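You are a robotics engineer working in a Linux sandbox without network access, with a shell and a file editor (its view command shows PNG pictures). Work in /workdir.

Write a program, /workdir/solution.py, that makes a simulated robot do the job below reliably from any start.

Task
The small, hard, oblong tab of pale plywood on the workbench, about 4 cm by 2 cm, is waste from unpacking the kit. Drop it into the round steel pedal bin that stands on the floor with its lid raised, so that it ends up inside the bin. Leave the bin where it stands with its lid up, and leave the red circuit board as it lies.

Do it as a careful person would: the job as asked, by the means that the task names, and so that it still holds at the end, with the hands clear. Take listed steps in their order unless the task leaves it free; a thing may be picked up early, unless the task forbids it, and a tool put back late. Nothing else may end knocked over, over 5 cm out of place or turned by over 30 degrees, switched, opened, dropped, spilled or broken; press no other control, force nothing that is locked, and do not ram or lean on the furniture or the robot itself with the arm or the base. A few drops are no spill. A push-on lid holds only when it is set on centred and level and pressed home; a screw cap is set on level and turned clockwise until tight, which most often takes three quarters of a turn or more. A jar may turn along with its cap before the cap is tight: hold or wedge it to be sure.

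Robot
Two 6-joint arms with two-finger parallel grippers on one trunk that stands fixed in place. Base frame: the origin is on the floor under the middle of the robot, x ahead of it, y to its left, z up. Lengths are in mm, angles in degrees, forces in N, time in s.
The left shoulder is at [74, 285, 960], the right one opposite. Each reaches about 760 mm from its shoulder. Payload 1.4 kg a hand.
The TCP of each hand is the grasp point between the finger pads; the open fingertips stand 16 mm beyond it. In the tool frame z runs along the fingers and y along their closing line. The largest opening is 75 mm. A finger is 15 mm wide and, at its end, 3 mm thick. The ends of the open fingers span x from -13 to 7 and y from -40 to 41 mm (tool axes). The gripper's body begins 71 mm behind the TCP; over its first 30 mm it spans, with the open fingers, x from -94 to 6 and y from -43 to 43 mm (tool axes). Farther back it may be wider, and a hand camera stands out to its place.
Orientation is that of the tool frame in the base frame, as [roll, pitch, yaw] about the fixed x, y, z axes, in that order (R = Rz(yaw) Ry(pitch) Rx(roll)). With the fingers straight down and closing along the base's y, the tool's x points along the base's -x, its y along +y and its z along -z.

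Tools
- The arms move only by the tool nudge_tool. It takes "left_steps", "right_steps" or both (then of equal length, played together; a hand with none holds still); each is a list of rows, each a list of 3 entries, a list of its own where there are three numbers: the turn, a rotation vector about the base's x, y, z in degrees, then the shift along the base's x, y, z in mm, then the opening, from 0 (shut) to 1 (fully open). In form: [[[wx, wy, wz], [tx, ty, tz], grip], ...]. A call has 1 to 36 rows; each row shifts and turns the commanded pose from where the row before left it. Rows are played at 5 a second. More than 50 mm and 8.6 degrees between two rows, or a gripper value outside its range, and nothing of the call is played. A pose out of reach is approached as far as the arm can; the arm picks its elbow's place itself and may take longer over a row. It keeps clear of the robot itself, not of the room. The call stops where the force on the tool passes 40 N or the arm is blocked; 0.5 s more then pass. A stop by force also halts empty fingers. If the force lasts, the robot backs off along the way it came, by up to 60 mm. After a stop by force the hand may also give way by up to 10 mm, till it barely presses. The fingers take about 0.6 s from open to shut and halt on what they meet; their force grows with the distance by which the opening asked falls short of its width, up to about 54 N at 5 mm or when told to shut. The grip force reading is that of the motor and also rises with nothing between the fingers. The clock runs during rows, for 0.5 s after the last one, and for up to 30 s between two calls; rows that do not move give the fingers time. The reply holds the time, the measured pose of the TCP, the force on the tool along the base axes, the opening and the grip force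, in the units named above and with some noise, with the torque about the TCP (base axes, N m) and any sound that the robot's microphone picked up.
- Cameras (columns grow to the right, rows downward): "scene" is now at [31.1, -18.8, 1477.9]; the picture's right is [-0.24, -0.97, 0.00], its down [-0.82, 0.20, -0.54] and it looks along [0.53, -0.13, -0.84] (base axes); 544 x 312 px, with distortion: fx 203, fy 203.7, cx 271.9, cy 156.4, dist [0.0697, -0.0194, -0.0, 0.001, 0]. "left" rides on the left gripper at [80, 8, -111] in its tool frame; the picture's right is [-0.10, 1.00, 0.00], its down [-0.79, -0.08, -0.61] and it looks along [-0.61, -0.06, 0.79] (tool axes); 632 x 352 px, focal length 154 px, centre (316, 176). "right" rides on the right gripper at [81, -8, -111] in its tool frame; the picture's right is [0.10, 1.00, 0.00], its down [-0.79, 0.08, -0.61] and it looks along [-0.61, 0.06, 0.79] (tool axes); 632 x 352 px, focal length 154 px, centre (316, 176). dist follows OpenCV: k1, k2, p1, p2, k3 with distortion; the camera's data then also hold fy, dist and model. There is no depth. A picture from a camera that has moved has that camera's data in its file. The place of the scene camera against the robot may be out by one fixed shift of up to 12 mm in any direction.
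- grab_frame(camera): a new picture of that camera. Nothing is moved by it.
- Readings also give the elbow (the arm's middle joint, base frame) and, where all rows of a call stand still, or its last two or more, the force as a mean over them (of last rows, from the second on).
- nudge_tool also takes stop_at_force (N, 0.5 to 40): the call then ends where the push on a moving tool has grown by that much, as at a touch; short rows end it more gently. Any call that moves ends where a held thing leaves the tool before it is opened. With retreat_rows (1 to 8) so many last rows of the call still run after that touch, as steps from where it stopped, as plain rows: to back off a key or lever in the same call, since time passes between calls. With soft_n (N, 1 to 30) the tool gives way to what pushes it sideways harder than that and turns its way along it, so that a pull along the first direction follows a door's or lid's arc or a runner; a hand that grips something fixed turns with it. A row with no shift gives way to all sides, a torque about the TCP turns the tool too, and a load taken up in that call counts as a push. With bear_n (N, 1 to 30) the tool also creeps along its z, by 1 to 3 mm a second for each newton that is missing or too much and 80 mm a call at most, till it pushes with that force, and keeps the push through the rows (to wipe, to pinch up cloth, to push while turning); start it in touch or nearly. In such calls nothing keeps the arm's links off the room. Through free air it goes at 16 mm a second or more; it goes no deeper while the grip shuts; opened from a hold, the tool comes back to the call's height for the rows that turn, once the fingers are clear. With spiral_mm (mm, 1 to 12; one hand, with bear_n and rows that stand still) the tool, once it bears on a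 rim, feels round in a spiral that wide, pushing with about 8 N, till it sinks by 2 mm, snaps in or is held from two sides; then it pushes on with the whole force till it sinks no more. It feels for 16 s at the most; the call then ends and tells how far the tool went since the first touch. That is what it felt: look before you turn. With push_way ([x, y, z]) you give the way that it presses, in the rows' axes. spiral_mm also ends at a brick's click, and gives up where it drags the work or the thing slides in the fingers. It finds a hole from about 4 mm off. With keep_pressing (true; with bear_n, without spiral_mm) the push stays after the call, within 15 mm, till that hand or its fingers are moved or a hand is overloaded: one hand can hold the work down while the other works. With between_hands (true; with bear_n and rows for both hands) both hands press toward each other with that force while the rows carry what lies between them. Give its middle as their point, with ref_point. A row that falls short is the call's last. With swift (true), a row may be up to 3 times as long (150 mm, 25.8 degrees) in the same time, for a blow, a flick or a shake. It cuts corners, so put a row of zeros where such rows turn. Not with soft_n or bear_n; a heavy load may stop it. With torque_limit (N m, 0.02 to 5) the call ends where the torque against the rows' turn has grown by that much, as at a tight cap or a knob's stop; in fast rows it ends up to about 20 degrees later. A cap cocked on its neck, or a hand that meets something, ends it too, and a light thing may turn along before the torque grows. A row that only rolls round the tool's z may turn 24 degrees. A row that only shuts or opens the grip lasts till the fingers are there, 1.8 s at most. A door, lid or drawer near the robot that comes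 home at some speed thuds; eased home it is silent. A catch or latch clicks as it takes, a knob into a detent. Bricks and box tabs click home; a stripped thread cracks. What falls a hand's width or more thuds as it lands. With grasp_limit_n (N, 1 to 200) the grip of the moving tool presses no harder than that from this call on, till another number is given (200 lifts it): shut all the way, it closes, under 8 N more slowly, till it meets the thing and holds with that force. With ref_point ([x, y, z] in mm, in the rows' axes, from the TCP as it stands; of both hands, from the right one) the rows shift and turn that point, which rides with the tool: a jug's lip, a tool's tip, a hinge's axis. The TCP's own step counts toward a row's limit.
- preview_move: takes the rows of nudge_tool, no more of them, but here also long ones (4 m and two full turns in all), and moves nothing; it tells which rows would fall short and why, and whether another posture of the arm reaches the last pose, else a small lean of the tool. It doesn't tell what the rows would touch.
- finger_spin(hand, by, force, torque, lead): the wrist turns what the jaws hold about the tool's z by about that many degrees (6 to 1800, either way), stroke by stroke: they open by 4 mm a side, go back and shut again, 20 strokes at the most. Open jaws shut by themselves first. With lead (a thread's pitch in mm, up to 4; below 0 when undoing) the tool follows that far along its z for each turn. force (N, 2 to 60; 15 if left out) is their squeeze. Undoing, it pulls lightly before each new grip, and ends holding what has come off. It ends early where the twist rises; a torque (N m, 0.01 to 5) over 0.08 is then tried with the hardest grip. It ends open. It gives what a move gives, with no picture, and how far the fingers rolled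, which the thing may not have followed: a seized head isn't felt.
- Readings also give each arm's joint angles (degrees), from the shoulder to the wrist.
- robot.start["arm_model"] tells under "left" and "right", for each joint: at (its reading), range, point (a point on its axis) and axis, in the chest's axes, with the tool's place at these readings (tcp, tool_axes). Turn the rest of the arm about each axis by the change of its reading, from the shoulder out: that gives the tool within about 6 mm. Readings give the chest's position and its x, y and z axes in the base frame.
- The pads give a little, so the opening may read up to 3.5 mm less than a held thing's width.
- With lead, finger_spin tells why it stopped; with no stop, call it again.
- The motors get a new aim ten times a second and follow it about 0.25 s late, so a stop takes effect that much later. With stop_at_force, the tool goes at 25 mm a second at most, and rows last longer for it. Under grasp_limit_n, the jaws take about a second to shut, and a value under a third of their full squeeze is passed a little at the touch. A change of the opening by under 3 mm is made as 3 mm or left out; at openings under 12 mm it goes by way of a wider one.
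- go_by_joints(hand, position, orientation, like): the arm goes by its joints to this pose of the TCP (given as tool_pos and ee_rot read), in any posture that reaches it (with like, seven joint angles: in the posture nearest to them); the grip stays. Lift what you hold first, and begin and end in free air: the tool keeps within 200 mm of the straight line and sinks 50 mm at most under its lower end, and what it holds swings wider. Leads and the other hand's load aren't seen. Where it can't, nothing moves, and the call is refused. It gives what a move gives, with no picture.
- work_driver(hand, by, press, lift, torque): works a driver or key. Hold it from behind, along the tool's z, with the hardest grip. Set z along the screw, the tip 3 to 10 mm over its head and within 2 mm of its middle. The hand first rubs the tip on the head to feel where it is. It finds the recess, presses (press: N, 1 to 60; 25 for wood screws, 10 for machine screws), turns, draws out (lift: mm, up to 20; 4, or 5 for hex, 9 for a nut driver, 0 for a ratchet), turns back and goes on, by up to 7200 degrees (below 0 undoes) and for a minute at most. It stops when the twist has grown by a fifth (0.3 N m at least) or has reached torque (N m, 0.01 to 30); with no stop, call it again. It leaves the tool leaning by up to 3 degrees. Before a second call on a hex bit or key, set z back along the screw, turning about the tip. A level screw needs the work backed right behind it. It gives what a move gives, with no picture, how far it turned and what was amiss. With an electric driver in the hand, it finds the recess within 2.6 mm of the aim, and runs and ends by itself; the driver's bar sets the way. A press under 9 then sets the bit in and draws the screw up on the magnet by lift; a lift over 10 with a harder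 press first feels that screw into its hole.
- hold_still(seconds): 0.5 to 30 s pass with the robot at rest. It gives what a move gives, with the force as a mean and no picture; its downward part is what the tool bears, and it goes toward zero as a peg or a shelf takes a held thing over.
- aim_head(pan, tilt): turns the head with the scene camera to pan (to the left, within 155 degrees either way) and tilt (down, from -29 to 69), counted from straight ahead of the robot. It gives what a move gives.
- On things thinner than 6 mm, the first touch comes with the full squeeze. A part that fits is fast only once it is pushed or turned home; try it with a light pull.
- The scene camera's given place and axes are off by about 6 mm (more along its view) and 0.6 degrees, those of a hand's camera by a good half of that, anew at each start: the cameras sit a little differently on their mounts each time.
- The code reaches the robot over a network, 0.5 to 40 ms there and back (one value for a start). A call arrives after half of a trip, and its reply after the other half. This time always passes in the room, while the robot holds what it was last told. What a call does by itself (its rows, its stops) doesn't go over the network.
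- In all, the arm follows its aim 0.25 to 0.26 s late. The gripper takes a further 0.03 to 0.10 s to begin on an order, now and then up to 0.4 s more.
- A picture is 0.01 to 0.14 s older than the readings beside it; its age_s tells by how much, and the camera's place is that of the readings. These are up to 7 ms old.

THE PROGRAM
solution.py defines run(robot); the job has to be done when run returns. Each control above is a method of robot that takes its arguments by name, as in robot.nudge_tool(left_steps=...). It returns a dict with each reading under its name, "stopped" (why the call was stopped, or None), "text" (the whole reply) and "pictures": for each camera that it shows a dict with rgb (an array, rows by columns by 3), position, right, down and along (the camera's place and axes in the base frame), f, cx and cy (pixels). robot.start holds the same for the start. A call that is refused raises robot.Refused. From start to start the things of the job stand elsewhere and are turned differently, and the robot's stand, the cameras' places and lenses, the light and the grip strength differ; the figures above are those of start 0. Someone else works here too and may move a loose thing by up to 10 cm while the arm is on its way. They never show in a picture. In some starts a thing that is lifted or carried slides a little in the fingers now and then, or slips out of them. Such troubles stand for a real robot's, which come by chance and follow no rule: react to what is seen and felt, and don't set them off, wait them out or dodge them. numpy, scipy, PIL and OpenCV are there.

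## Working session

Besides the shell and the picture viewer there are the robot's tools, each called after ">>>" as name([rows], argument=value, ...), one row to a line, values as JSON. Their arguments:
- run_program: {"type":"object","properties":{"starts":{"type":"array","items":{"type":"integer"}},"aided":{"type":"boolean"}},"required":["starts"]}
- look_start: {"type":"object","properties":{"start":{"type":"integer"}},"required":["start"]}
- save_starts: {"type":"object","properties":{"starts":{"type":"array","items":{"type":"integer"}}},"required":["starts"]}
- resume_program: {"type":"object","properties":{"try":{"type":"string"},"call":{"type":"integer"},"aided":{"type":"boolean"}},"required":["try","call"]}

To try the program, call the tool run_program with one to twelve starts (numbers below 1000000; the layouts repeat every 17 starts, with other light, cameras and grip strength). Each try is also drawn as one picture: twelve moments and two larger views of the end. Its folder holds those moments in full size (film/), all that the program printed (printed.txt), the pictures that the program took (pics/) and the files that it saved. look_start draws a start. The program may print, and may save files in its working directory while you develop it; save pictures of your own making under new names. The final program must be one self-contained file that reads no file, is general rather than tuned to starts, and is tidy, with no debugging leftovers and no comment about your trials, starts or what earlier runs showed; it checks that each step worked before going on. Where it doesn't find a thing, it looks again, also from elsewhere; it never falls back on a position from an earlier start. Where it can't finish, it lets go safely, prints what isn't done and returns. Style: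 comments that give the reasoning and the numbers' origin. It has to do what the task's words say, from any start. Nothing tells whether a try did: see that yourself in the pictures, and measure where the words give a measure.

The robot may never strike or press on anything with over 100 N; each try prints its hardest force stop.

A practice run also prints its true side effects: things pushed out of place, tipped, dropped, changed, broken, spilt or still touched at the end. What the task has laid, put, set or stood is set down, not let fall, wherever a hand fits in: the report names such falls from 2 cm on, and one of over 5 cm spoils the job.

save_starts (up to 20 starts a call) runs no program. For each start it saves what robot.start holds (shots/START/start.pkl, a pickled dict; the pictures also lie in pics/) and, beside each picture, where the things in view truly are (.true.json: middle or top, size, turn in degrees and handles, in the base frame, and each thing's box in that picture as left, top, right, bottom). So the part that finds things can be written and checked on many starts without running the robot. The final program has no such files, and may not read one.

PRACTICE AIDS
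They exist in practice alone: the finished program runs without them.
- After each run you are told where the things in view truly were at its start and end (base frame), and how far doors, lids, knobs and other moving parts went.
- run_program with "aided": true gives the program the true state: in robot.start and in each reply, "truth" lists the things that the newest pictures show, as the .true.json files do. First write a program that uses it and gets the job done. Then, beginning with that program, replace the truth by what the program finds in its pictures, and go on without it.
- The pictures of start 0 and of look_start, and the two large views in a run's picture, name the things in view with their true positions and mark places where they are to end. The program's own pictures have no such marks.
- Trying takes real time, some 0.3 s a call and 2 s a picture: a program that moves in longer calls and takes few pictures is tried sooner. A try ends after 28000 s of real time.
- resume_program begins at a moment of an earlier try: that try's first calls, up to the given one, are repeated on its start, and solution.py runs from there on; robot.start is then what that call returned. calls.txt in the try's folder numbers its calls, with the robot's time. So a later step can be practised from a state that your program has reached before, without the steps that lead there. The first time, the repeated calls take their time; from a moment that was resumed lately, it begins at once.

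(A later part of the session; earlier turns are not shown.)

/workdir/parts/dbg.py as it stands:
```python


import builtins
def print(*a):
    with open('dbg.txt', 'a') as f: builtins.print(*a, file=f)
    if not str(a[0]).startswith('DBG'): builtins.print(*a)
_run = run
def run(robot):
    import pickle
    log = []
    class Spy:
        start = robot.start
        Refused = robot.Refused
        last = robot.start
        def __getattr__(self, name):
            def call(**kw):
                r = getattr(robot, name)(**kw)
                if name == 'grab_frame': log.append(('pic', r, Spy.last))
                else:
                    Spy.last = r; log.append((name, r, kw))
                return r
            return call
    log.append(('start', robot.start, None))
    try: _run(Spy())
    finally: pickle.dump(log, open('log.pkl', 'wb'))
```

```bash
cd /workdir && ls && wc -l parts/* && cat parts/p0_head.py parts/p1_view.py
```

```text
aided1.py
aided2.py
aided3.py
build.py
common.py
dev.py
e1.py
e10.py
e11.py
e12.py
e13.py
e14.py
e15.py
e16.py
e17.py
e2.py
e3.py
e4.py
e5.py
e6.py
e7.py
e8.py
e9.py
mont.py
parts
pics
pm.py
runs
shots
show.py
solution.py
start0
tab.py
   25 parts/dbg.py
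   60 parts/p0_head.py
  160 parts/p1_view.py
  186 parts/p2_find.py
   65 parts/p3_arm.py
   98 parts/p4_plan.py
  373 parts/p5_job.py
   22 parts/test_place.py
   17 parts/test_slip.py
 1006 total
"""Drop the plywood tab from the workbench into the open pedal bin, with the right hand.

The scene camera finds the tab and the bench, the hand camera the bin and its raised lid.
The hand is steered onto the tab by its own camera, feels for the bench, pinches the tab,
and lets it go just over the bin's mouth, on a way down that keeps clear of lid and bench.
Lengths are in mm and angles in degrees, in the base frame unless said otherwise.
"""
from dataclasses import dataclass
from itertools import product

import cv2
import numpy as np
from scipy import ndimage
from scipy.spatial.transform import Rotation

UP = np.array([0, 0, 1.0])

# The things, as measured. Where they stand is found anew from the pictures.
BENCH_TOP = 760
BENCH_UNDERSIDE = 690                    # of the frame that carries the top
LEG_INSET = 40                           # the legs stand at least this far in from the edges
TAB_LENGTH, TAB_WIDTH, TAB_THICK = 42, 22, 5
TAB_AREA = TAB_LENGTH * TAB_WIDTH - 30   # less its 6 mm hole
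BIN_RADIUS, MOUTH_RADIUS = 125, 116
RIM_HEIGHT, BIN_FLOOR = 345, 24
LID_RADIUS, LID_OPEN = 123, 94
LID_OUT, LID_UP = 144, 129               # the raised lid's middle from the mouth's
LID_HANDLE = 27                          # stands out beyond the lid's edge
LID_HEADINGS = np.arange(0, 360, 3.0)

# The hand, in tool axes. The fingers end in a point, which is what meets the bench.
FINGERTIP = np.array([5.0, 0, 16])
FULL_OPENING = 75
# Corners of what the hand hides from its own camera: a finger (y from its pad), the
# gripper's body, and a tab that is held either way round.
FINGER_CORNERS = np.array([(3, -3, 18), (3, 7, 18), (-20, -5, -10), (9, -3, -60),
                           (9, 28, -58), (-70, -3, -62), (-70, 28, -62)], float)
BODY_CORNERS = np.array([(x, side * y, z) for side in (-1, 1) for x, y, z in
                         [(-20, 52, -66), (9, 52, -68), (9, 45, -105), (-20, 30, -150)]], float)
HELD_CORNERS = np.array(list(product((-24, 24), (-24, 24), (8, 22))), float)
# Balls (x, y, z, radius) round the open fingers, the gripper's body, its neck and the camera.
HAND_BALLS = np.array([(0, -30, 3, 16), (0, 30, 3, 16), (-12, -34, -25, 24), (-12, 34, -25, 24),
                       (-15, -38, -65, 30), (-15, 38, -65, 30), (-65, -38, -70, 34),
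                       (-65, 38, -70, 34), (-44, 0, -115, 42), (-44, 0, -165, 42),
                       (20, 0, -125, 22), (55, -4, -122, 22), (85, -8, -116, 24)], float)
ARM_BALLS = [60, 50, 60, 60, 60, 60, 55]  # radii at the wrist and along the forearm
FINGER_ROOM = 14                         # left between each finger and the tab on coming down

# Where to look: a square that covers what the right arm reaches ahead of the robot, and
# the head's aims (pan, tilt) for it, its middle first.
REACH_MIDDLE, REACH_HALF = (440, -220), 400
HEAD_AIMS = ((-15, 60), (5, 52), (-35, 52))

# Heights of the fingertips.
HIGH_HOVER = 90                          # over the bench: all of a 10 cm shift stays in view
LOW_HOVER = 22                           # over the bench: clears the tab though the arm sags
CARRY_HEIGHT = BENCH_TOP + 35            # low, so that a tab that slips has not far to fall
OVER_LID = 660                           # the lid's handle ends at about 625
RELEASE_HEIGHT = RIM_HEIGHT + 45         # about as low as the arm reaches over the bin
CLEAR_HEIGHT = 930                       # above all that stands on the bench
# ---------------------------------------------------------------- pictures

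def unit(v):
    return v / np.linalg.norm(v, axis=-1, keepdims=True)


def way(heading):
    """Level unit vector(s) for heading(s) in degrees."""
    a = np.radians(heading)
    return np.stack([np.cos(a), np.sin(a), np.zeros_like(a)], -1)


def wrap(angle, period):
    return (angle + period / 2) % period - period / 2


def level_grid(middle, half, step):
    """Points of a level square round middle: rows run along x, columns along y."""
    ticks = np.arange(-half, half + step / 2, step)
    dx, dy = np.meshgrid(ticks, ticks, indexing="ij")
    return np.stack([dx, dy, np.zeros_like(dx)], -1) + middle


class View:
    """A picture with its camera; looks up what the picture shows at points of the room."""

    def __init__(self, picture):
        self.rgb = np.asarray(picture["rgb"])
        self.origin = np.array(picture["position"], float)
        self.axes = np.array([picture[k] for k in ("right", "down", "along")], float)
        # OpenCV counts from the first pixel's middle, the camera data from its corner.
        self.lens = np.array([[picture["f"], 0, picture["cx"] - 0.5],
                              [0, picture.get("fy", picture["f"]), picture["cy"] - 0.5],
                              [0, 0, 1]])
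        self.dist = np.array(picture.get("dist", np.zeros(5)), float)
        self.blind = np.zeros(self.rgb.shape[:2], bool)

    def pixels(self, points):
        q = (points - self.origin) @ self.axes.T
        x, y = (q[..., k] / np.maximum(q[..., 2], 1e-3) for k in (0, 1))
        r = x * x + y * y
        k1, k2, p1, p2, k3 = self.dist
        gain = 1 + k1 * r + k2 * r ** 2 + k3 * r ** 3
        u = x * gain + 2 * p1 * x * y + p2 * (r + 2 * x * x)
        v = y * gain + 2 * p2 * x * y + p1 * (r + 2 * y * y)
        uv = np.stack([u, v], -1) * np.diag(self.lens)[:2] + self.lens[:2, 2]
        # Far outside the picture the lens polynomial folds back into it.
        uv[(q[..., 2] < 1) | (gain < 0.85) | (r > 25)] = -1e3
        return uv

    def sample(self, image, points):
        """The image's values at a 2-D array of points; NaN outside the picture."""
        uv = self.pixels(points).astype(np.float32)
        return cv2.remap(image.astype(np.float32), uv, None, cv2.INTER_LINEAR,
                         borderMode=cv2.BORDER_CONSTANT, borderValue=(np.nan,) * 4)

    def shade(self):
        """Log brightness, so that differences are contrasts whatever the exposure."""
        # The 8 grey levels added keep the grain in black places from counting as contrast.
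        shade = np.log(cv2.GaussianBlur(self.rgb.mean(2), (0, 0), 0.6) + 8)
        shade[self.blind] = np.nan
        return shade

    def silhouette(self, points):
        """The pixels that a convex body with these corners covers."""
        hull = cv2.convexHull(self.pixels(points).round().astype(np.int32))
        return cv2.fillConvexPoly(np.zeros(self.blind.shape, np.uint8), hull, 1) > 0

    def mask_own_hand(self, tcp, frame, opening, holding):
        finger = FINGER_CORNERS + [0, opening / 2, 0]
        parts = [finger, finger * [1, -1, 1], BODY_CORNERS]
        for corners in parts + ([HELD_CORNERS] if holding else []):
            self.blind |= self.silhouette(tcp + corners @ frame.T)

    def fingertip_miss(self, point):
        """How far (px) a dark fingertip stands from point against the bright bench, or None."""
        expected = self.pixels(point[None])[0]
        u, v = expected.round().astype(int) - 14  # the mount is out by 5 px or so
        zoom = 4
        patch = cv2.resize(self.rgb[v:v + 32, u:u + 29].max(2).astype(np.float32), None,
                           fx=zoom, fy=zoom, interpolation=cv2.INTER_CUBIC)
        dark, bright = np.percentile(patch, [5, 70])
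        labels = cv2.connectedComponents((patch < 0.55 * dark + 0.45 * bright).astype(np.uint8))[1]
        # The finger comes in from the patch's lower edge and must end within it.
        entering = labels[-1][labels[-1] > 0]
        if bright < 1.8 * dark or not len(entering):
            return None
        rows, columns = np.nonzero(labels == np.bincount(entering).argmax())
        if rows.min() == 0:
            return None
        end = np.array([columns[rows < rows.min() + 1.5 * zoom].mean(), rows.min()])
        return [u, v] + (end + 0.5) / zoom - 0.5 - expected

    def mount_error(self, tips, frame, opening):
        """The camera's true place less its given one (tool axes), by the fingertips; or None."""
        misses = [self.fingertip_miss(tips + side * (opening / 2 + 1) * frame[:, 1])
                  for side in (-1, 1)]
        # Where the two disagree, one of them has merged with something dark behind it.
        if any(miss is None for miss in misses) or (abs(misses[0] - misses[1]) > [5, 2.5]).any():
            return None
        mm_per_px = (tips - self.origin) @ self.axes[2] / self.lens[0, 0]
        return -mm_per_px * np.mean(misses, axis=0) @ self.axes[:2] @ frame

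    def turn_about(self, pivot, turn):
        self.origin = pivot + turn @ (self.origin - pivot)
        self.axes = self.axes @ turn.T

    def edge_planes(self):
        """For each straight edge of 20 px or more: the normal of its plane of sight, its length."""
        # Gamma 0.6 brings out the edges in the shade under the bench.
        grey = (255 * (self.rgb.mean(2) / 255) ** 0.6).astype(np.uint8)
        found = cv2.createLineSegmentDetector().detect(grey)[0]
        if found is None:
            return np.zeros((0, 3)), np.zeros(0)
        ends = found.reshape(-1, 2, 2).astype(float)
        length = np.linalg.norm(ends[:, 0] - ends[:, 1], axis=1)
        u, v = ends.mean(1).astype(int).T
        keep = (length >= 20) & ~self.blind[v, u]
        flat = cv2.undistortPoints(ends.reshape(-1, 1, 2), self.lens, self.dist).reshape(-1, 2, 2)
        rays = flat @ self.axes[:2] + self.axes[2]
        # The cap keeps a single long edge from outvoting all the others.
        return unit(np.cross(rays[:, 0], rays[:, 1]))[keep], np.minimum(length[keep], 150)


def room_axes(scene):
    """The directions (rows) along which most edges of the room run: two level, one plumb."""
    normals, length = scene.edge_planes()
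    headings = np.arange(-45, 45, 0.25)
    off = np.minimum(abs(way(headings) @ normals.T), abs(way(headings + 90) @ normals.T))
    votes = np.exp(-0.5 * (off / np.radians(1)) ** 2) @ length
    heading = headings[votes.argmax()]
    return np.array([way(heading), way(heading + 90), UP])


def true_turn(view, room, expected):
    """The turn that lays the edges in a hand picture along the room's axes.

    The hand truly lies 2 to 6 degrees from where it is read. Walls, skirting and
    furniture are square, so their edges tell by how much, to about half a degree.
    """
    normals, length = view.edge_planes()
    if len(length) < 8:
        return expected
    ticks = np.arange(-7.5, 7.6, 1.5)
    offsets = np.stack(np.meshgrid(ticks, ticks, ticks), -1).reshape(-1, 3)
    turns = Rotation.from_rotvec(offsets, degrees=True).as_matrix() @ expected
    off = abs(room @ turns @ normals.T).min(1)
    votes = np.exp(-0.5 * (off / np.radians(1.2)) ** 2) @ length
    # Of two readings of the edges that fit alike, the one nearer the expected turn wins.
    turn = turns[(votes * np.exp(-0.5 * (offsets ** 2).sum(1) / 9.0 ** 2)).argmax()]
    for spread in np.radians([1.5, 1.0, 0.7, 0.5, 0.5, 0.4, 0.4]):
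        turned = normals @ turn.T
        axis = room[abs(turned @ room.T).argmin(1)]
        miss = (turned * axis).sum(1)
        slope = np.cross(turned, axis)
        weight = (length / 50) ** 2 / (1 + (miss / spread) ** 2) ** 2
        step = np.linalg.solve(slope.T @ (slope * weight[:, None]) + 0.05 * np.eye(3),
                               -slope.T @ (weight * miss))
        turn = Rotation.from_rotvec(step).as_matrix() @ turn
    return turn
```

```bash
cd /workdir && cat parts/p2_find.py
```

```text
# ---------------------------------------------------------------- finding things

@dataclass
class Tab:
    middle: np.ndarray  # of its top face
    heading: float      # of its long side
    board: np.ndarray   # points of the red board that are seen close beside it


@dataclass
class Bin:
    middle: np.ndarray  # of its mouth
    lid_heading: float  # from the mouth's middle to the lid


@dataclass
class Bench:
    axes: np.ndarray    # the two level directions (rows) of its edges
    low: np.ndarray     # where its top begins and ends along them
    high: np.ndarray


def bench_colour(top):
    """The bench's colour in a top view: it is the largest bright thing there."""
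    seen = top[np.isfinite(top).all(-1)]
    if len(seen) < 100:
        return None
    bright = seen.mean(1)
    return np.median(seen[bright > 0.8 * np.percentile(bright, 92)], axis=0) + 1e-3


def bare_bench(top, colour):
    """Where a top view shows the bench's own colour, shaded by a third at the most."""
    ratio = np.nan_to_num(top) / colour
    light = ratio.mean(-1)
    return (light > 0.66) & (np.ptp(ratio, axis=-1) < 0.13 * light)


def find_tab(view, middle, half, step):
    """The tab on the level through middle, within half of it, or None."""
    grid = level_grid(middle, half, step)
    top = view.sample(view.rgb, grid)
    colour = bench_colour(top)
    if colour is None:
        return None
    ratio = cv2.GaussianBlur(np.nan_to_num(top) / colour, (0, 0), 1.0)
    # Against the bench's colour the plywood measures 0.79 in red, 0.74 in green and
    # 0.61 in blue, whatever the cast. Red less blue is zero on the bench, in its shade
    # and on the tab's burnt sides, so its sum gives the top face's area despite blur.
    tan = ratio[..., 0] - ratio[..., 2]
    likely = (tan > 0.07) & (ratio[..., 1] > 0.72 * ratio[..., 0])
    count, labels, stats, _ = cv2.connectedComponentsWithStats(likely.astype(np.uint8))
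    best, best_misfit = None, 2.4
    for label in range(1, count):
        if not 0.25 < stats[label, cv2.CC_STAT_AREA] * step ** 2 / TAB_AREA < 3:
            continue
        away = ndimage.distance_transform_edt(labels != label) * step
        core = (away == 0) & (tan >= np.percentile(tan[away == 0], 50))
        # The floor of 20 % shuts out the grain around the face.
        weight = np.clip((tan / np.median(tan[core]) - 0.2) / 0.6, 0, 1) * (away <= 4)
        centre = np.average(grid, axis=(0, 1), weights=weight)
        spread = np.cov(grid[..., :2].reshape(-1, 2).T, aweights=weight.ravel(), ddof=0)
        variances, directions = np.linalg.eigh(spread)
        width, length = np.sqrt(12 * variances)  # a rectangle's variance is side^2 / 12
        scale = np.sqrt(weight.sum() * step ** 2 / TAB_AREA)
        red, green, blue = np.median(ratio[core], axis=0)
        # Bare bench must lie round it; the hand's shadow may dim both alike.
        ring = ratio[(away > 8) & (away < 20)]
        light = np.percentile(ring.mean(1), 70) + 1e-3
        # Each term is 1 at a miss that blur or light can still explain. Green against red
        # tells it from the white print on the red board, which blurs to pink (0.8).
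        misfit = np.linalg.norm([np.log(scale) / 0.15,
                                 np.log(length / width * TAB_WIDTH / TAB_LENGTH) / 0.22,
                                 (blue / red - 0.77) / 0.055,
                                 max(abs(green / red - 0.95) - 0.03, 0) / 0.03,
                                 np.log(green / light / 0.78) / 0.2,
                                 min(np.log(light / 0.7), 0) / 0.25,
                                 (1 - bare_bench(ring, light).mean()) / 0.4])
        if misfit < best_misfit:
            heading = np.degrees(np.arctan2(directions[1, 1], directions[0, 1]))
            board = grid[(away < 45) & (ratio[..., 0] > 0.3) & (ratio[..., 1] < 0.6 * ratio[..., 0])]
            best, best_misfit = Tab(centre, heading, board), misfit
    return best


def find_bench(scene, room, tab):
    """The bench's top round the tab, as a box along the room's axes, or None."""
    grid = level_grid(tab.middle - TAB_THICK * UP, 300, 3.0)
    top = scene.sample(scene.rgb, grid)
    bare = bare_bench(top, bench_colour(top)).astype(np.uint8)
    # Opening by 7 cells (21 mm) cuts off skirting and other thin bright things behind it.
    bare = cv2.morphologyEx(bare, cv2.MORPH_OPEN, np.ones((7, 7), np.uint8))
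    labels = cv2.connectedComponents(bare)[1]
    beside = labels[(np.linalg.norm(grid - tab.middle, axis=-1) < 80) & (labels > 0)]
    if not len(beside):
        return None
    points = grid[labels == np.bincount(beside).argmax()] @ room[:2].T
    return Bench(room[:2], points.min(0), points.max(0))


def mouth_contrast(view, middle, half, step):
    """For each point of a level grid: how well a bin's dark mouth fits round it."""
    margin = int(np.ceil((MOUTH_RADIUS + 15) / step))
    shade = view.sample(view.shade(), level_grid(middle, half + margin * step, step))
    size = len(shade) - 2 * margin

    def shifted(offset):
        i, j = margin + np.round(offset[:2] / step).astype(int)
        return shade[i:i + size, j:j + size]

    # Inside, the mouth is 3 times darker than rim and floor. Clipping the contrast makes
    # a whole round count for more than a short stretch of a stronger edge.
    gap = 2 * step
    rays = way(np.arange(0, 360, 7.5))
    return np.mean([np.nan_to_num(np.clip(shifted((MOUTH_RADIUS + gap) * ray)
                                          - shifted((MOUTH_RADIUS - gap) * ray), -0.3, 0.5))
                    for ray in rays], axis=0) / 0.5


def find_mouth(views, middle, half):
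    """The middle of the bin's mouth within half of middle, or None.

    All views vote for the place; the first (a hand's) then gives it to 2 mm.
    """
    for step, voters in ((5.0, views), (2.0, views[:1])):
        votes = np.mean([mouth_contrast(v, middle, half, step) for v in voters], axis=0)
        votes = cv2.GaussianBlur(votes, (0, 0), 1.0)
        middle = level_grid(middle, half, step)[np.unravel_index(votes.argmax(), votes.shape)]
        half = 30
    # A mouth in full view scores 0.8 to 1, other dark things under 0.35.
    return middle if votes.max() > 0.4 else None


def lid_frame(mouth, heading):
    """The raised lid's middle and its axes (rows): sideways, upward, outward."""
    out = way(heading)
    back = np.radians(LID_OPEN - 90)
    axes = np.array([np.cross(UP, out), UP * np.cos(back) + out * np.sin(back),
                     out * np.cos(back) - UP * np.sin(back)])
    return mouth + LID_OUT * out + LID_UP * UP, axes


def lid_votes(view, mouth):
    """For each of LID_HEADINGS: how much the view's edges speak for a lid there."""
    circle = way(np.arange(0, 360, 5.0))
    outlines = np.array([middle + LID_RADIUS * circle @ axes
                         for middle, axes in (lid_frame(mouth, h) for h in LID_HEADINGS)])
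    uv = view.pixels(outlines)
    along = (np.roll(uv, 1, axis=1) - np.roll(uv, -1, axis=1)) / 2
    normal = unit(along[..., ::-1] * [1, -1] + 1e-9)
    # The edges of the bin's own body would pass for a lid seen edge-on.
    rim = mouth + (BIN_RADIUS + 6) * circle
    shade = view.shade().astype(np.float32)
    shade[view.silhouette(np.vstack([rim, rim * [1, 1, 0]]))] = np.nan

    def at(places):
        return cv2.remap(shade, places.astype(np.float32), None, cv2.INTER_LINEAR,
                         borderMode=cv2.BORDER_CONSTANT, borderValue=np.nan)

    tangent = normal[..., ::-1] * [1, -1]
    edge = np.full(uv.shape[:2], np.nan)
    for shift in (-1.5, 0, 1.5):
        # An edge that runs with the outline changes across it and not along it.
        place = uv + shift * normal
        edge = np.fmax(edge, abs(at(place + normal) - at(place - normal))
                       - 2 * abs(at(place + tangent) - at(place - tangent)))
    # Steel against the grey floor is a faint edge, so 8 % already counts in full; plain
    # floor counts against the heading, and what is out of sight counts for nothing.
    evidence = np.nan_to_num(np.clip(edge / 0.08, 0, 1) - 0.25)
    return (evidence * np.minimum(np.linalg.norm(along, axis=-1), 3)).sum(1)


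def seen_in_bin(view, mouth):
    """Whether a view from above the mouth shows the tab on the bin's floor."""
    middle = np.array([*mouth[:2], BIN_FLOOR + TAB_THICK])
    grid = level_grid(middle, 130, 2.5)
    top = view.sample(view.rgb, grid)
    floor = np.isfinite(top).all(-1) & (np.linalg.norm(grid - middle, axis=-1) < MOUTH_RADIUS - 10)
    if not floor.any():
        return False
    colour = np.median(top[floor], axis=0) + 1e-3
    ratio = cv2.GaussianBlur(np.where(floor[..., None], top / colour, 1), (0, 0), 2.5)
    # All else in there is grey: yellow less blue stays under 0.1, and is near 0.3 on the tab.
    yellow = ratio[..., :2].mean(-1) - ratio[..., 2]
    print("DBG yellow %.2f" % yellow.max())
    return yellow.max() > 0.16
```

```bash
cd /workdir && cat parts/p3_arm.py parts/p4_plan.py
```

```text
# ---------------------------------------------------------------- the arm's reach and bulk

def hand_frame(heading, lean):
    """Tool axes (columns): the closing line level, the fingers leaning toward heading."""
    heading, lean = np.broadcast_arrays(np.asarray(heading, float), np.radians(lean))
    ahead, c, s = way(heading), np.cos(lean)[..., None], np.sin(lean)[..., None]
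    return np.stack([-c * ahead - s * UP, np.cross(UP, ahead), s * ahead - c * UP], -1)


class ArmModel:
    """The right arm's kinematics, for many poses at once."""

    def __init__(self, start):
        model = start["arm_model"]["right"]
        chest, axes = np.array(start["chest position"]), np.array(start["chest axes"])
        real = [i for i, axis in enumerate(model["axis"]) if any(axis)]
        self.axes = unit(np.array(model["axis"], float)[real]) @ axes
        self.points = np.array(model["point"], float)[real] @ axes + chest
        self.tcp = np.array(model["tcp"]) @ axes + chest
        self.frame = Rotation.from_matrix((np.array(model["tool_axes"]) @ axes).T).as_matrix()
        self.at = np.array(model["at"], float)[real]
        # 3 degrees are kept from each stop. The elbow is straight at 15 degrees, where
        # the arm can no longer be steered outward, so it stays 15 degrees short of that.
        self.low, self.high = (np.array(model["range"], float)[real] + [3, -3]).T
        self.low[2] = 30

    def bearing(self, point):
        """The heading of point as seen from the arm's first, upright axis."""
        dx, dy = (point - self.points[0])[:2]
        return np.degrees(np.arctan2(dy, dx))

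    def forward(self, angles):
        """TCP, tool axes, and each joint's point and axis at these joint angles."""
        turn, shift = np.tile(np.eye(3), (len(angles), 1, 1)), np.zeros((len(angles), 3))
        points, axes = [], []
        for axis, point, change in zip(self.axes, self.points, (angles - self.at).T):
            points.append(turn @ point + shift)
            axes.append(turn @ axis)
            turn = turn @ Rotation.from_rotvec(change[:, None] * axis, degrees=True).as_matrix()
            shift = points[-1] - turn @ point
        return turn @ self.tcp + shift, turn @ self.frame, np.stack(points, 1), np.stack(axes, 1)

    def solve(self, tips, frames):
        """Whether the fingertips reach these poses with the elbow up, and the joints' points."""
        goal = tips - frames @ FINGERTIP
        angles = np.tile([0.0, 70, 70, 30, 90, 0], (len(goal), 1))
        lever = 200  # mm for each radian: the hand's length
        for _ in range(16):
            tcp, frame, points, axes = self.forward(angles)
            twist = Rotation.from_matrix(frames @ frame.transpose(0, 2, 1)).as_rotvec()
            miss = np.hstack([goal - tcp, lever * twist])
            slope = np.concatenate([np.cross(axes, tcp[:, None] - points), lever * axes], 2)
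            step = np.linalg.solve(slope @ slope.transpose(0, 2, 1) + 50 * np.eye(6),
                                   slope @ miss[..., None])[..., 0]
            angles = np.clip(angles + np.clip(np.degrees(step), -25, 25), self.low, self.high)
        return np.linalg.norm(miss, axis=1) < 1.5, points

    def balls(self, tips, frames):
        """Reachability, and the middles and radii of balls that enclose hand and forearm."""
        reached, joints = self.solve(tips, frames)
        hand = tips[:, None] + (HAND_BALLS[:, :3] - FINGERTIP) @ frames.transpose(0, 2, 1)
        elbow, wrist = joints[:, 2, None], joints[:, 3, None]
        share = np.linspace(0, 1, 6)[:, None]
        middles = np.concatenate([hand, joints[:, 4, None], wrist + share * (elbow - wrist)], 1)
        return reached, middles, np.r_[HAND_BALLS[:, 3], ARM_BALLS]
# ---------------------------------------------------------------- planning

@dataclass
class Grip:
    heading: float
    lean: float
    span: float  # of the tab along the closing line
    play: float  # how far the pads could be out along the heading and still meet its sides

    @property
    def frame(self):
        return hand_frame(self.heading, self.lean)


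@dataclass
class Release:
    place: np.ndarray  # over which the fingertips go straight down
    heading: float
    frame: np.ndarray


def clearance(middles, radii, bin_, bench):
    """For each pose: the least gap between its balls and the lid, the bin's wall or the bench."""
    def gap(*beyond):
        return np.linalg.norm(np.maximum(beyond, 0), axis=0)

    middle, axes = lid_frame(bin_.middle, bin_.lid_heading)
    on_lid = (middles - middle) @ axes.T
    # The lid is a disc that bulges outward: from 5 mm before its plane to 22 mm behind.
    lid = gap(np.linalg.norm(on_lid[..., :2], axis=-1) - LID_RADIUS - LID_HANDLE,
              -5 - on_lid[..., 2], on_lid[..., 2] - 22)
    height = middles[..., 2]
    out = np.linalg.norm((middles - bin_.middle)[..., :2], axis=-1)
    wall = gap(MOUTH_RADIUS - out, out - BIN_RADIUS, height - RIM_HEIGHT)
    along = middles @ bench.axes.T
    aside = np.moveaxis(np.maximum(bench.low - along, along - bench.high), -1, 0)
    top = gap(*aside, height - BENCH_TOP, BENCH_UNDERSIDE - height)
    legs = gap(*(aside + LEG_INSET), height - BENCH_UNDERSIDE)
    return (np.min([lid, wall, top, legs], axis=0) - radii).min(-1)


def plan_release(arm, bin_, bench):
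    """Where and how to let go, with room for the arm all the way down; or None."""
    # Within 45 mm of the middle the tab (24 mm from its middle to a corner) falls more than
    # 45 mm inside the rim, which is twice what sight and arm can be out together.
    offsets = [np.zeros(3)] + [r * way(h) for r in (25, 45) for h in range(0, 360, 45)]
    choices = list(product(offsets, range(-90, 91, 15), (10, 20, 30, 38)))
    offset, swing, lean = (np.array(column) for column in zip(*choices))
    heading = arm.bearing(bin_.middle) + swing
    frames = hand_frame(heading, lean)
    tips = bin_.middle + offset
    gaps = np.full(len(choices), np.inf)
    for height in np.linspace(RELEASE_HEIGHT, CARRY_HEIGHT, 11):
        tips[:, 2] = height
        left = gaps > 15
        if not left.any():
            return None
        reached, middles, radii = arm.balls(tips[left], frames[left])
        gaps[left] = np.minimum(gaps[left], reached * clearance(middles, radii, bin_, bench))
    # Room counts up to 45 mm; beyond that the middle of the mouth and a plain pose count.
    merit = np.minimum(gaps, 45) - 0.15 * np.linalg.norm(offset, axis=1)
    best = np.where(gaps > 15, merit - 0.03 * abs(swing) - 0.1 * lean, -np.inf).argmax()
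    return Release(tips[best], heading[best], frames[best]) if gaps[best] > 15 else None


def plan_grip(arm, tab, turn):
    """The plainest way of pinching the tab that the arm reaches, or None."""
    # The arm reaches farthest when the hand leans straight away from the shoulder, so a
    # far tab may have to be taken by its ends, or askew for the closing pads to square it.
    # Beyond a lean of 45 degrees the camera would meet the bench.
    ways = ([(0, skew, TAB_WIDTH, TAB_LENGTH) for skew in range(-50, 51, 10)]
            + [(90, skew, TAB_LENGTH, TAB_WIDTH) for skew in (-10, 0, 10)])
    choices = [(*w, flip, lean) for w, flip, lean in product(ways, (0, 180), range(5, 46, 5))]
    quarter, skew, across, side, flip, lean = np.array(choices).T
    heading = tab.heading + quarter + skew + flip
    bearing = arm.bearing(tab.middle)
    swing = abs(wrap(heading - bearing, 360))
    frames = turn.T @ hand_frame(heading, lean)
    askew = np.radians(abs(skew))
    span, play = across / np.cos(askew), (side - across * np.tan(askew)) / 2

    def reaches(farther):
        # Pressing on the bench takes a command that lies under its top.
        x, y, _ = tab.middle + farther * way(bearing)
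        return np.all([arm.solve(np.tile([x, y, z], (len(frames), 1)), frames)[0]
                       for z in (BENCH_TOP - 15, BENCH_TOP + HIGH_HOVER)], axis=0)

    # Much lean gives a grazing view and much skew an unsure hold, so both count squared.
    # The ends leave less room than the sides; 12 mm of spare reach lets the aim be corrected.
    cost = lean ** 2 / 30 + skew ** 2 / 10 + 15 * (quarter > 0) + 15 * ~reaches(12) + swing / 20
    # A finger that came down on the board would drag it along in closing.
    for sign in (-1, 1):
        finger = tab.middle + sign * (span / 2 + FINGER_ROOM)[:, None] * way(heading + 90)
        cost += 200 * (np.linalg.norm(finger[:, None] - tab.board, axis=-1) < 10).any(1)
    # Swung by over 100 degrees, the hand would have its camera over the things on the bench.
    cost[~reaches(0) | (swing > 100)] = np.inf
    best = cost.argmin()
    return Grip(heading[best], lean[best], span[best], play[best]) if cost[best] < np.inf else None
```

```bash
cd /workdir && cat parts/p5_job.py; cat build.py; cat parts/test_place.py
```

```text
# ---------------------------------------------------------------- the hand

def eased_rows(turn, shift, grip, pace):
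    """Rows for one straight move that starts and ends gently, then lets the arm settle."""
    # Eased, the longest row is pi / 2 times the mean: 39 mm and 7.9 degrees at the most.
    count = int(np.ceil(max(2, np.linalg.norm(shift) / pace, np.linalg.norm(turn) / 5)))
    shares = np.r_[np.diff(-np.cos(np.linspace(0, np.pi, count + 1))) / 2, 0]
    return [[(share * turn).tolist(), (share * shift).tolist(), grip] for share in shares]


class Hand:
    """The right hand: where it truly is, what it sees, and its moves."""

    def __init__(self, robot):
        self.robot = robot
        self.reading = robot.start
        self.room = room_axes(View(robot.start["pictures"]["scene"]))
        self.opening = FULL_OPENING  # as ordered; 0 while it grips
        self.turn = np.eye(3)        # from the orientation that is read to the true one
        self.mount_errors = []

    @property
    def width(self):
        return self.reading["right_grip_width"]

    @property
    def holding(self):
        """Shut on nothing, the fingers read 0; on the tab, its thickness less 3.5 at least."""
        return self.opening == 0 and self.width > 1

    @property
    def frame(self):
        read = Rotation.from_euler("xyz", self.reading["right_ee_rot"], degrees=True)
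        return self.turn @ read.as_matrix()

    @property
    def tips(self):
        return self.reading["right_tool_pos"] + self.frame @ FINGERTIP

    def look(self, over_bench=False):
        """A picture from the hand, its camera set right by the room's edges and the fingertips."""
        view = View(self.robot.grab_frame(camera="right")["pictures"]["right"])
        tcp, read = np.array(self.reading["right_tool_pos"]), self.turn.T @ self.frame
        error = view.mount_error(tcp + read @ FINGERTIP, read, self.width) if over_bench else None
        if error is not None:
            self.mount_errors.append(error)
        if self.mount_errors:
            view.origin += read @ np.median(self.mount_errors, axis=0)
        view.mask_own_hand(tcp, read, self.width, self.holding)
        self.turn = true_turn(view, self.room, self.turn)
        view.turn_about(tcp, self.turn)
        return view

    def play(self, rows, **options):
        """Play rows, 36 to a call. Whether they ran to their end."""
        for first in range(0, len(rows), 36):
            self.reading = self.robot.nudge_tool(right_steps=rows[first:first + 36], **options)
            if self.reading["stopped"]:
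                return False
        return True

    def stay(self, rows, **options):
        return self.play([[[0, 0, 0], [0, 0, 0], self.opening / FULL_OPENING]] * rows, **options)

    def set_opening(self, opening):
        self.opening = opening
        self.stay(4)  # 0.8 s: the fingers need 0.6

    def move(self, tips, frame, within=10, pace=25):
        """Bring the fingertips there. Whether no stop came on the way.

        The soft joints leave the hand up to a centimetre short, and three after it has
        pressed on something, so what is left by the readings is ordered again.
        """
        for _ in range(4):
            turn = Rotation.from_matrix(self.turn.T @ frame @ self.frame.T @ self.turn)
            shift = tips - frame @ FINGERTIP - self.reading["right_tool_pos"]
            rows = eased_rows(turn.as_rotvec(degrees=True), shift, self.opening / FULL_OPENING, pace)
            if not self.play(rows):
                return False
            left = tips - self.tips
            # The height sticks and slips by 8 mm or so, and no move needs it finer.
            if np.linalg.norm(left[:2]) < within and abs(left[2]) < max(within, 8):
                break
        return True

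    def rise(self, height):
        """Straight up to that height, unless the hand is there already."""
        return self.tips[2] > height - 8 or self.move([*self.tips[:2], height], self.frame, pace=20)

    def touch_down(self):
        """Sink till the fingertips bear lightly on what is under them and sink no more."""
        # A stop on force would be set off by the joints' friction; bearing discounts it.
        for rows in (10, 5, 5, 5, 5):
            before = self.tips[2]
            self.stay(rows, bear_n=5, push_way=[0, 0, -1])
            if before - self.tips[2] < 1:
                break


# ---------------------------------------------------------------- the job

class Unfinished(Exception):
    """The job cannot go on; the message says why."""


class Job:
    def __init__(self, robot):
        self.robot = robot
        self.arm = ArmModel(robot.start)
        self.hand = Hand(robot)
        self.bench = self.bin = self.release = self.picked_at = None

    def go(self, tips, frame, **options):
        """A move with empty fingers, in which nothing should be met."""
        if not self.hand.move(tips, frame, **options):
            raise Unfinished(f"the arm was stopped ({self.hand.reading['stopped']})")

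    # -- looking round

    def clear_left_hand(self):
        """Put it before its own shoulder: before the chest it hides the bench."""
        start = self.robot.start
        aside = start["arm_model"]["left"]["point"][0][1] + 40 - start["left_tool_pos"][1]
        if aside > 100:
            rows = eased_rows(np.zeros(3), np.array([0, aside, 0]), 1, pace=25)
            if self.robot.nudge_tool(left_steps=rows)["stopped"]:
                raise Unfinished("the left arm was stopped")

    def look_from_head(self, pan, tilt):
        self.robot.aim_head(pan=pan, tilt=tilt)
        return View(self.robot.grab_frame(camera="scene")["pictures"]["scene"])

    def withdraw(self, heading, lean):
        """Up, and back to where the arm hides nothing and the hand has a wide view."""
        self.hand.rise(BENCH_TOP + HIGH_HOVER)
        self.hand.opening = FULL_OPENING
        # The wrist stays 240 mm from the arm's axis; lean carries the tips 3 mm a degree farther.
        place = self.arm.points[0] + (240 + 3 * lean) * way(heading)
        self.go([*place[:2], CLEAR_HEIGHT], hand_frame(heading, lean), within=25)

    def bench_views(self):
        """Ever more views of the bench: from the head, then from the hand."""
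        for pan, tilt in HEAD_AIMS:
            yield self.look_from_head(pan, tilt)
        for heading in (40, 15, 60):
            self.withdraw(heading, 30)
            yield self.hand.look()

    def search_bench(self, middle, half):
        """The tab within half of middle, and the view that shows it; or None, None."""
        for view in self.bench_views():
            tab = find_tab(view, np.array([*middle[:2], BENCH_TOP + TAB_THICK]), half, 2.0)
            print("DBG search", tab and tab.middle.round())
            if tab:
                return tab, view
        return None, None

    def over_bin(self, mouth, heading):
        """The pose from which the hand's camera has the whole mouth and its floor in view."""
        return [*mouth[:2], CARRY_HEIGHT], hand_frame(heading, 10)

    def search_floor(self):
        """Find the bin's mouth, and for each heading the votes for a lid there."""
        for attempt, (pan, tilt) in enumerate(HEAD_AIMS):
            if attempt:
                self.withdraw(pan, 0)
            views = [self.hand.look(), self.look_from_head(pan, tilt)]
            mouth = find_mouth(views, np.array([*REACH_MIDDLE, RIM_HEIGHT]), REACH_HALF)
            if mouth is not None:
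                return mouth, sum(lid_votes(view, mouth) for view in views)
        raise Unfinished("the bin was not found")

    def survey_bin(self):
        """Find the bin, look down on it till its lid's place is plain, and plan the way down."""
        self.bin = None
        mouth, votes = self.search_floor()
        for swing in (0, -35, 35):
            self.go(*self.over_bin(mouth, self.arm.bearing(mouth) + swing), within=25)
            view = self.hand.look()
            closer = find_mouth([view], mouth, 130)
            if closer is None:
                continue
            mouth = closer
            votes = votes + ndimage.gaussian_filter1d(lid_votes(view, mouth), 1, mode="wrap")
            self.bin = Bin(mouth, LID_HEADINGS[votes.argmax()])
            rival = votes[abs(wrap(LID_HEADINGS - self.bin.lid_heading, 360)) > 25].max()
            print("DBG bin", mouth.round(), self.bin.lid_heading, round(votes.max()), round(rival))
            if rival < 0.6 * votes.max():
                break
        if self.bin is None:
            raise Unfinished("the bin's mouth could not be made out from above")
        self.release = plan_release(self.arm, self.bin, self.bench)
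        if self.release is None:
            raise Unfinished("the hand has no clear way down to the bin's mouth")

    # -- picking up

    def spot(self, near, bench_height):
        """The tab as the hand's camera finds it near that place, or None."""
        view = self.hand.look(over_bench=True)
        tab = find_tab(view, np.array([*near[:2], bench_height + TAB_THICK]), 140, 1.0)
        print("DBG spot", self.hand.tips.round(), tab and "%s %d %d" % (tab.middle[:2].round(), tab.heading, len(tab.board)))
        return tab

    def hover(self, tab):
        """Follow the tab from well above till it stays put. The tab and a grip, or None, None."""
        for _ in range(5):
            grip = plan_grip(self.arm, tab, self.hand.turn)
            if grip is None:
                raise Unfinished("the tab lies out of reach")
            self.hand.rise(BENCH_TOP + HIGH_HOVER)
            self.hand.opening = FULL_OPENING
            self.go([*tab.middle[:2], BENCH_TOP + HIGH_HOVER], grip.frame, within=15)
            before, tab = tab, self.spot(tab.middle, BENCH_TOP)
            if tab is None:
                break
            twist = wrap(tab.heading - before.heading, 180)
            if np.linalg.norm((tab.middle - before.middle)[:2]) < 15 and abs(twist) < 10:
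                grip.heading += twist
                return tab, grip
        return None, None

    def straddle(self, tab, grip):
        """Set the fingertips on the bench on either side of the tab.

        Gives whether they stand so, and the tab as last seen (None if it is lost).
        """
        hand, bench_height = self.hand, BENCH_TOP
        hand.opening = min(grip.span + 2 * FINGER_ROOM, FULL_OPENING)
        # As it sinks, the soft arm slides outward by 0 to 6 mm, so it starts 3 mm short.
        aim = tab.middle - 3 * way(self.arm.bearing(tab.middle))
        self.go([*aim[:2], bench_height + LOW_HOVER], grip.frame, within=5, pace=15)
        seen = self.spot(tab.middle, bench_height)
        if seen is None or np.linalg.norm((seen.middle - tab.middle)[:2]) > 25:
            return False, seen
        # This view grazes the bench. Till its height is felt, only the sideways aim is good.
        sideways = grip.frame[:, 1]
        aim = aim + sideways * ((seen.middle - tab.middle) @ sideways)
        # Along the heading and across it, the hand may be out by about half its room.
        slack = np.array([max(5, 0.45 * grip.play), 0.55 * FINGER_ROOM])
        for attempt in range(5):
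            if attempt or np.linalg.norm((aim - hand.tips)[:2]) > 5:
                self.go([*aim[:2], bench_height + LOW_HOVER], grip.frame, within=3)
            came_from = hand.tips
            hand.touch_down()
            bench_height = hand.tips[2]
            before, tab = tab, self.spot(tab.middle, bench_height)
            if tab is None or np.linalg.norm((tab.middle - before.middle)[:2]) > 25:
                return False, tab
            twist = wrap(tab.heading - before.heading, 180)
            grip.heading += twist
            miss = way([grip.heading, grip.heading + 90]) @ (tab.middle - hand.tips)
            print("DBG   miss", miss.round(1), round(twist), "drift", (hand.tips - came_from).round(1))
            if (abs(miss) < slack * (1 + attempt / 8)).all() and abs(twist) < 12:
                return True, tab
            aim = came_from + tab.middle - hand.tips
            hand.rise(bench_height + LOW_HOVER)
        return False, tab

    def pinch(self, tab):
        """Try to get the tab between the shut fingers. Gives it as last seen, or None."""
        hand = self.hand
        tab, grip = self.hover(tab)
        if tab is None:
            return None
        ready, tab = self.straddle(tab, grip)
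        if ready:
            self.picked_at, opening = (hand.tips, hand.frame), hand.opening
            hand.set_opening(0)
            print("DBG shut", hand.width, "heading %d lean %d span %d" % (wrap(grip.heading, 360), grip.lean, grip.span))
            # Held, it reads between its width (less 3.5 mm for the pads) and its diagonal.
            if not TAB_WIDTH - 4 < hand.width < np.hypot(TAB_LENGTH, TAB_WIDTH):
                hand.set_opening(opening)
        return tab

    def put_back(self):
        """Set the tab down where it was taken."""
        tips, frame = self.picked_at
        self.hand.rise(CARRY_HEIGHT)
        self.hand.move([*tips[:2], CARRY_HEIGHT], frame)
        self.hand.touch_down()
        self.hand.set_opening(FULL_OPENING)

    # -- dropping

    def carry(self, tips, frame, within):
        """A move with the tab. Whether it came to its end with the tab still held."""
        if self.hand.move(tips, frame, within):
            return self.hand.holding
        print("DBG stopped", self.hand.reading["stopped"], self.hand.width, self.hand.tips.round())
        self.hand.stay(4)  # time for fingers that have lost the tab to meet
        return False

    def drop(self):
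        """Lift the tab, take it down to the mouth and let it go. Whether it came to that."""
        hand = self.hand
        if not (self.carry([*hand.tips[:2], CARRY_HEIGHT], hand.frame, 15)
                and self.carry(*self.over_bin(self.bin.middle, self.release.heading), 20)):
            return False
        # The bin is loose too. Sight is good to 10 mm: if it seems 25 mm off, it was moved.
        mouth = find_mouth([hand.look()], self.bin.middle, 60)
        print("DBG mouth", mouth, hand.width)
        if mouth is None or np.linalg.norm(mouth - self.bin.middle) > 25:
            return False
        for height in (CARRY_HEIGHT, OVER_LID, RELEASE_HEIGHT):
            if not self.carry([*self.release.place[:2], height], self.release.frame, 12):
                return False
        if np.linalg.norm((hand.tips - mouth)[:2]) > MOUTH_RADIUS - 45:
            return False
        hand.set_opening(FULL_OPENING)
        print("DBG release", hand.tips.round(), hand.reading.get("heard"))
        return True

    def look_into_bin(self):
        """Whether the tab is seen on the bin's floor."""
        self.hand.rise(CARRY_HEIGHT)
        self.go(*self.over_bin(self.bin.middle, self.release.heading), within=20)
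        return seen_in_bin(self.hand.look(), self.bin.middle)

    # -- the whole

    def do(self):
        self.clear_left_hand()
        tab, view = self.search_bench(REACH_MIDDLE, REACH_HALF)
        if tab is None:
            raise Unfinished("the tab was not found on the bench")
        self.bench = find_bench(view, self.hand.room, tab)
        if self.bench is None:
            raise Unfinished("the bench's edges were not found")
        self.survey_bin()
        put_backs = 0
        for _ in range(8):
            last_seen, tab = tab.middle, self.pinch(tab)
            pinched = self.hand.holding
            if pinched and self.drop():
                break
            if self.hand.holding:
                # The way was not as planned: the tab waits on the bench during a new survey.
                put_backs += 1
                if put_backs > 2:
                    raise Unfinished("the hand does not get to the bin's mouth")
                self.put_back()
                self.withdraw(0, 0)
                self.survey_bin()
            if pinched or tab is None:
                self.withdraw(0, 0)
                tab, _ = self.search_bench(last_seen, 220)
                if tab is None:
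                    break  # it may have slipped over the mouth
        else:
            raise Unfinished("eight tries at the tab have failed")
        if not self.look_into_bin():
            raise Unfinished("it is seen neither on the bench nor in the bin")

    def finish(self):
        """Leave the hand empty and clear of everything."""
        if self.hand.holding:
            self.put_back()
        self.withdraw(0, 0)


def run(robot):
    job = Job(robot)
    try:
        job.do()
        print("Done: the tab lies in the bin.")
    except (Unfinished, robot.Refused) as reason:
        print(f"The tab is not known to be in the bin: {reason}.")
    try:
        job.finish()
    except (Unfinished, robot.Refused) as reason:
        print(f"The hand is not drawn back: {reason}.")
import sys,glob
dbg=len(sys.argv)>1
s='\n\n'.join(open(f).read() for f in sorted(glob.glob('/workdir/parts/p[0-5]_*.py')))
if dbg: s+=open('/workdir/parts/dbg.py').read()
else: s=''.join(l for l in s.splitlines(True) if 'DBG' not in l)
open('/workdir/solution.py','w').write(s)
compile(s,'s','exec');print(len(s.splitlines()),'lines')

# TEST ONLY: first lay the tab in an awkward place, then do the job
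_do = Job.do
_pg = plan_grip
def _test_do(self):
    T = {t['name']: t for t in self.robot.start['truth']}
    mode = MODES[tuple(np.round(T['pedal bin']['centre'][:2]).astype(int))]
    if mode[0] == 'skew':
        src = inspect.getsource(_pg).replace('skew ** 2 / 10', '5 * abs(abs(skew) - %d) + 9 * abs(lean - %d)' % mode[1:]).replace('15 * (quarter > 0)', '999 * (quarter > 0)')
        exec(src, globals())
        return _do(self)
    tab, view = self.search_bench(REACH_MIDDLE, REACH_HALF)
    while not self.hand.holding:
        tab = self.pinch(tab) or self.search_bench(REACH_MIDDLE, REACH_HALF)[0]
    self.picked_at = np.array([*mode[1], 760.]), hand_frame(mode[2], mode[3])
    self.put_back(); self.withdraw(0, 0)
    print('DBG ---- placed')
    _do(self)
Job.do = _test_do
import inspect
MODES = {(355, -350): ('skew', 40, 40), (530, -380): ('skew', 50, 20), (467, -325): ('skew', 20, 30),
         (459, -371): ('place', (585, 2), -5, 40), (443, -385): ('place', (690, -110), 17, 45), (438, -293): ('place', (398, -33), 45, 10)}
```

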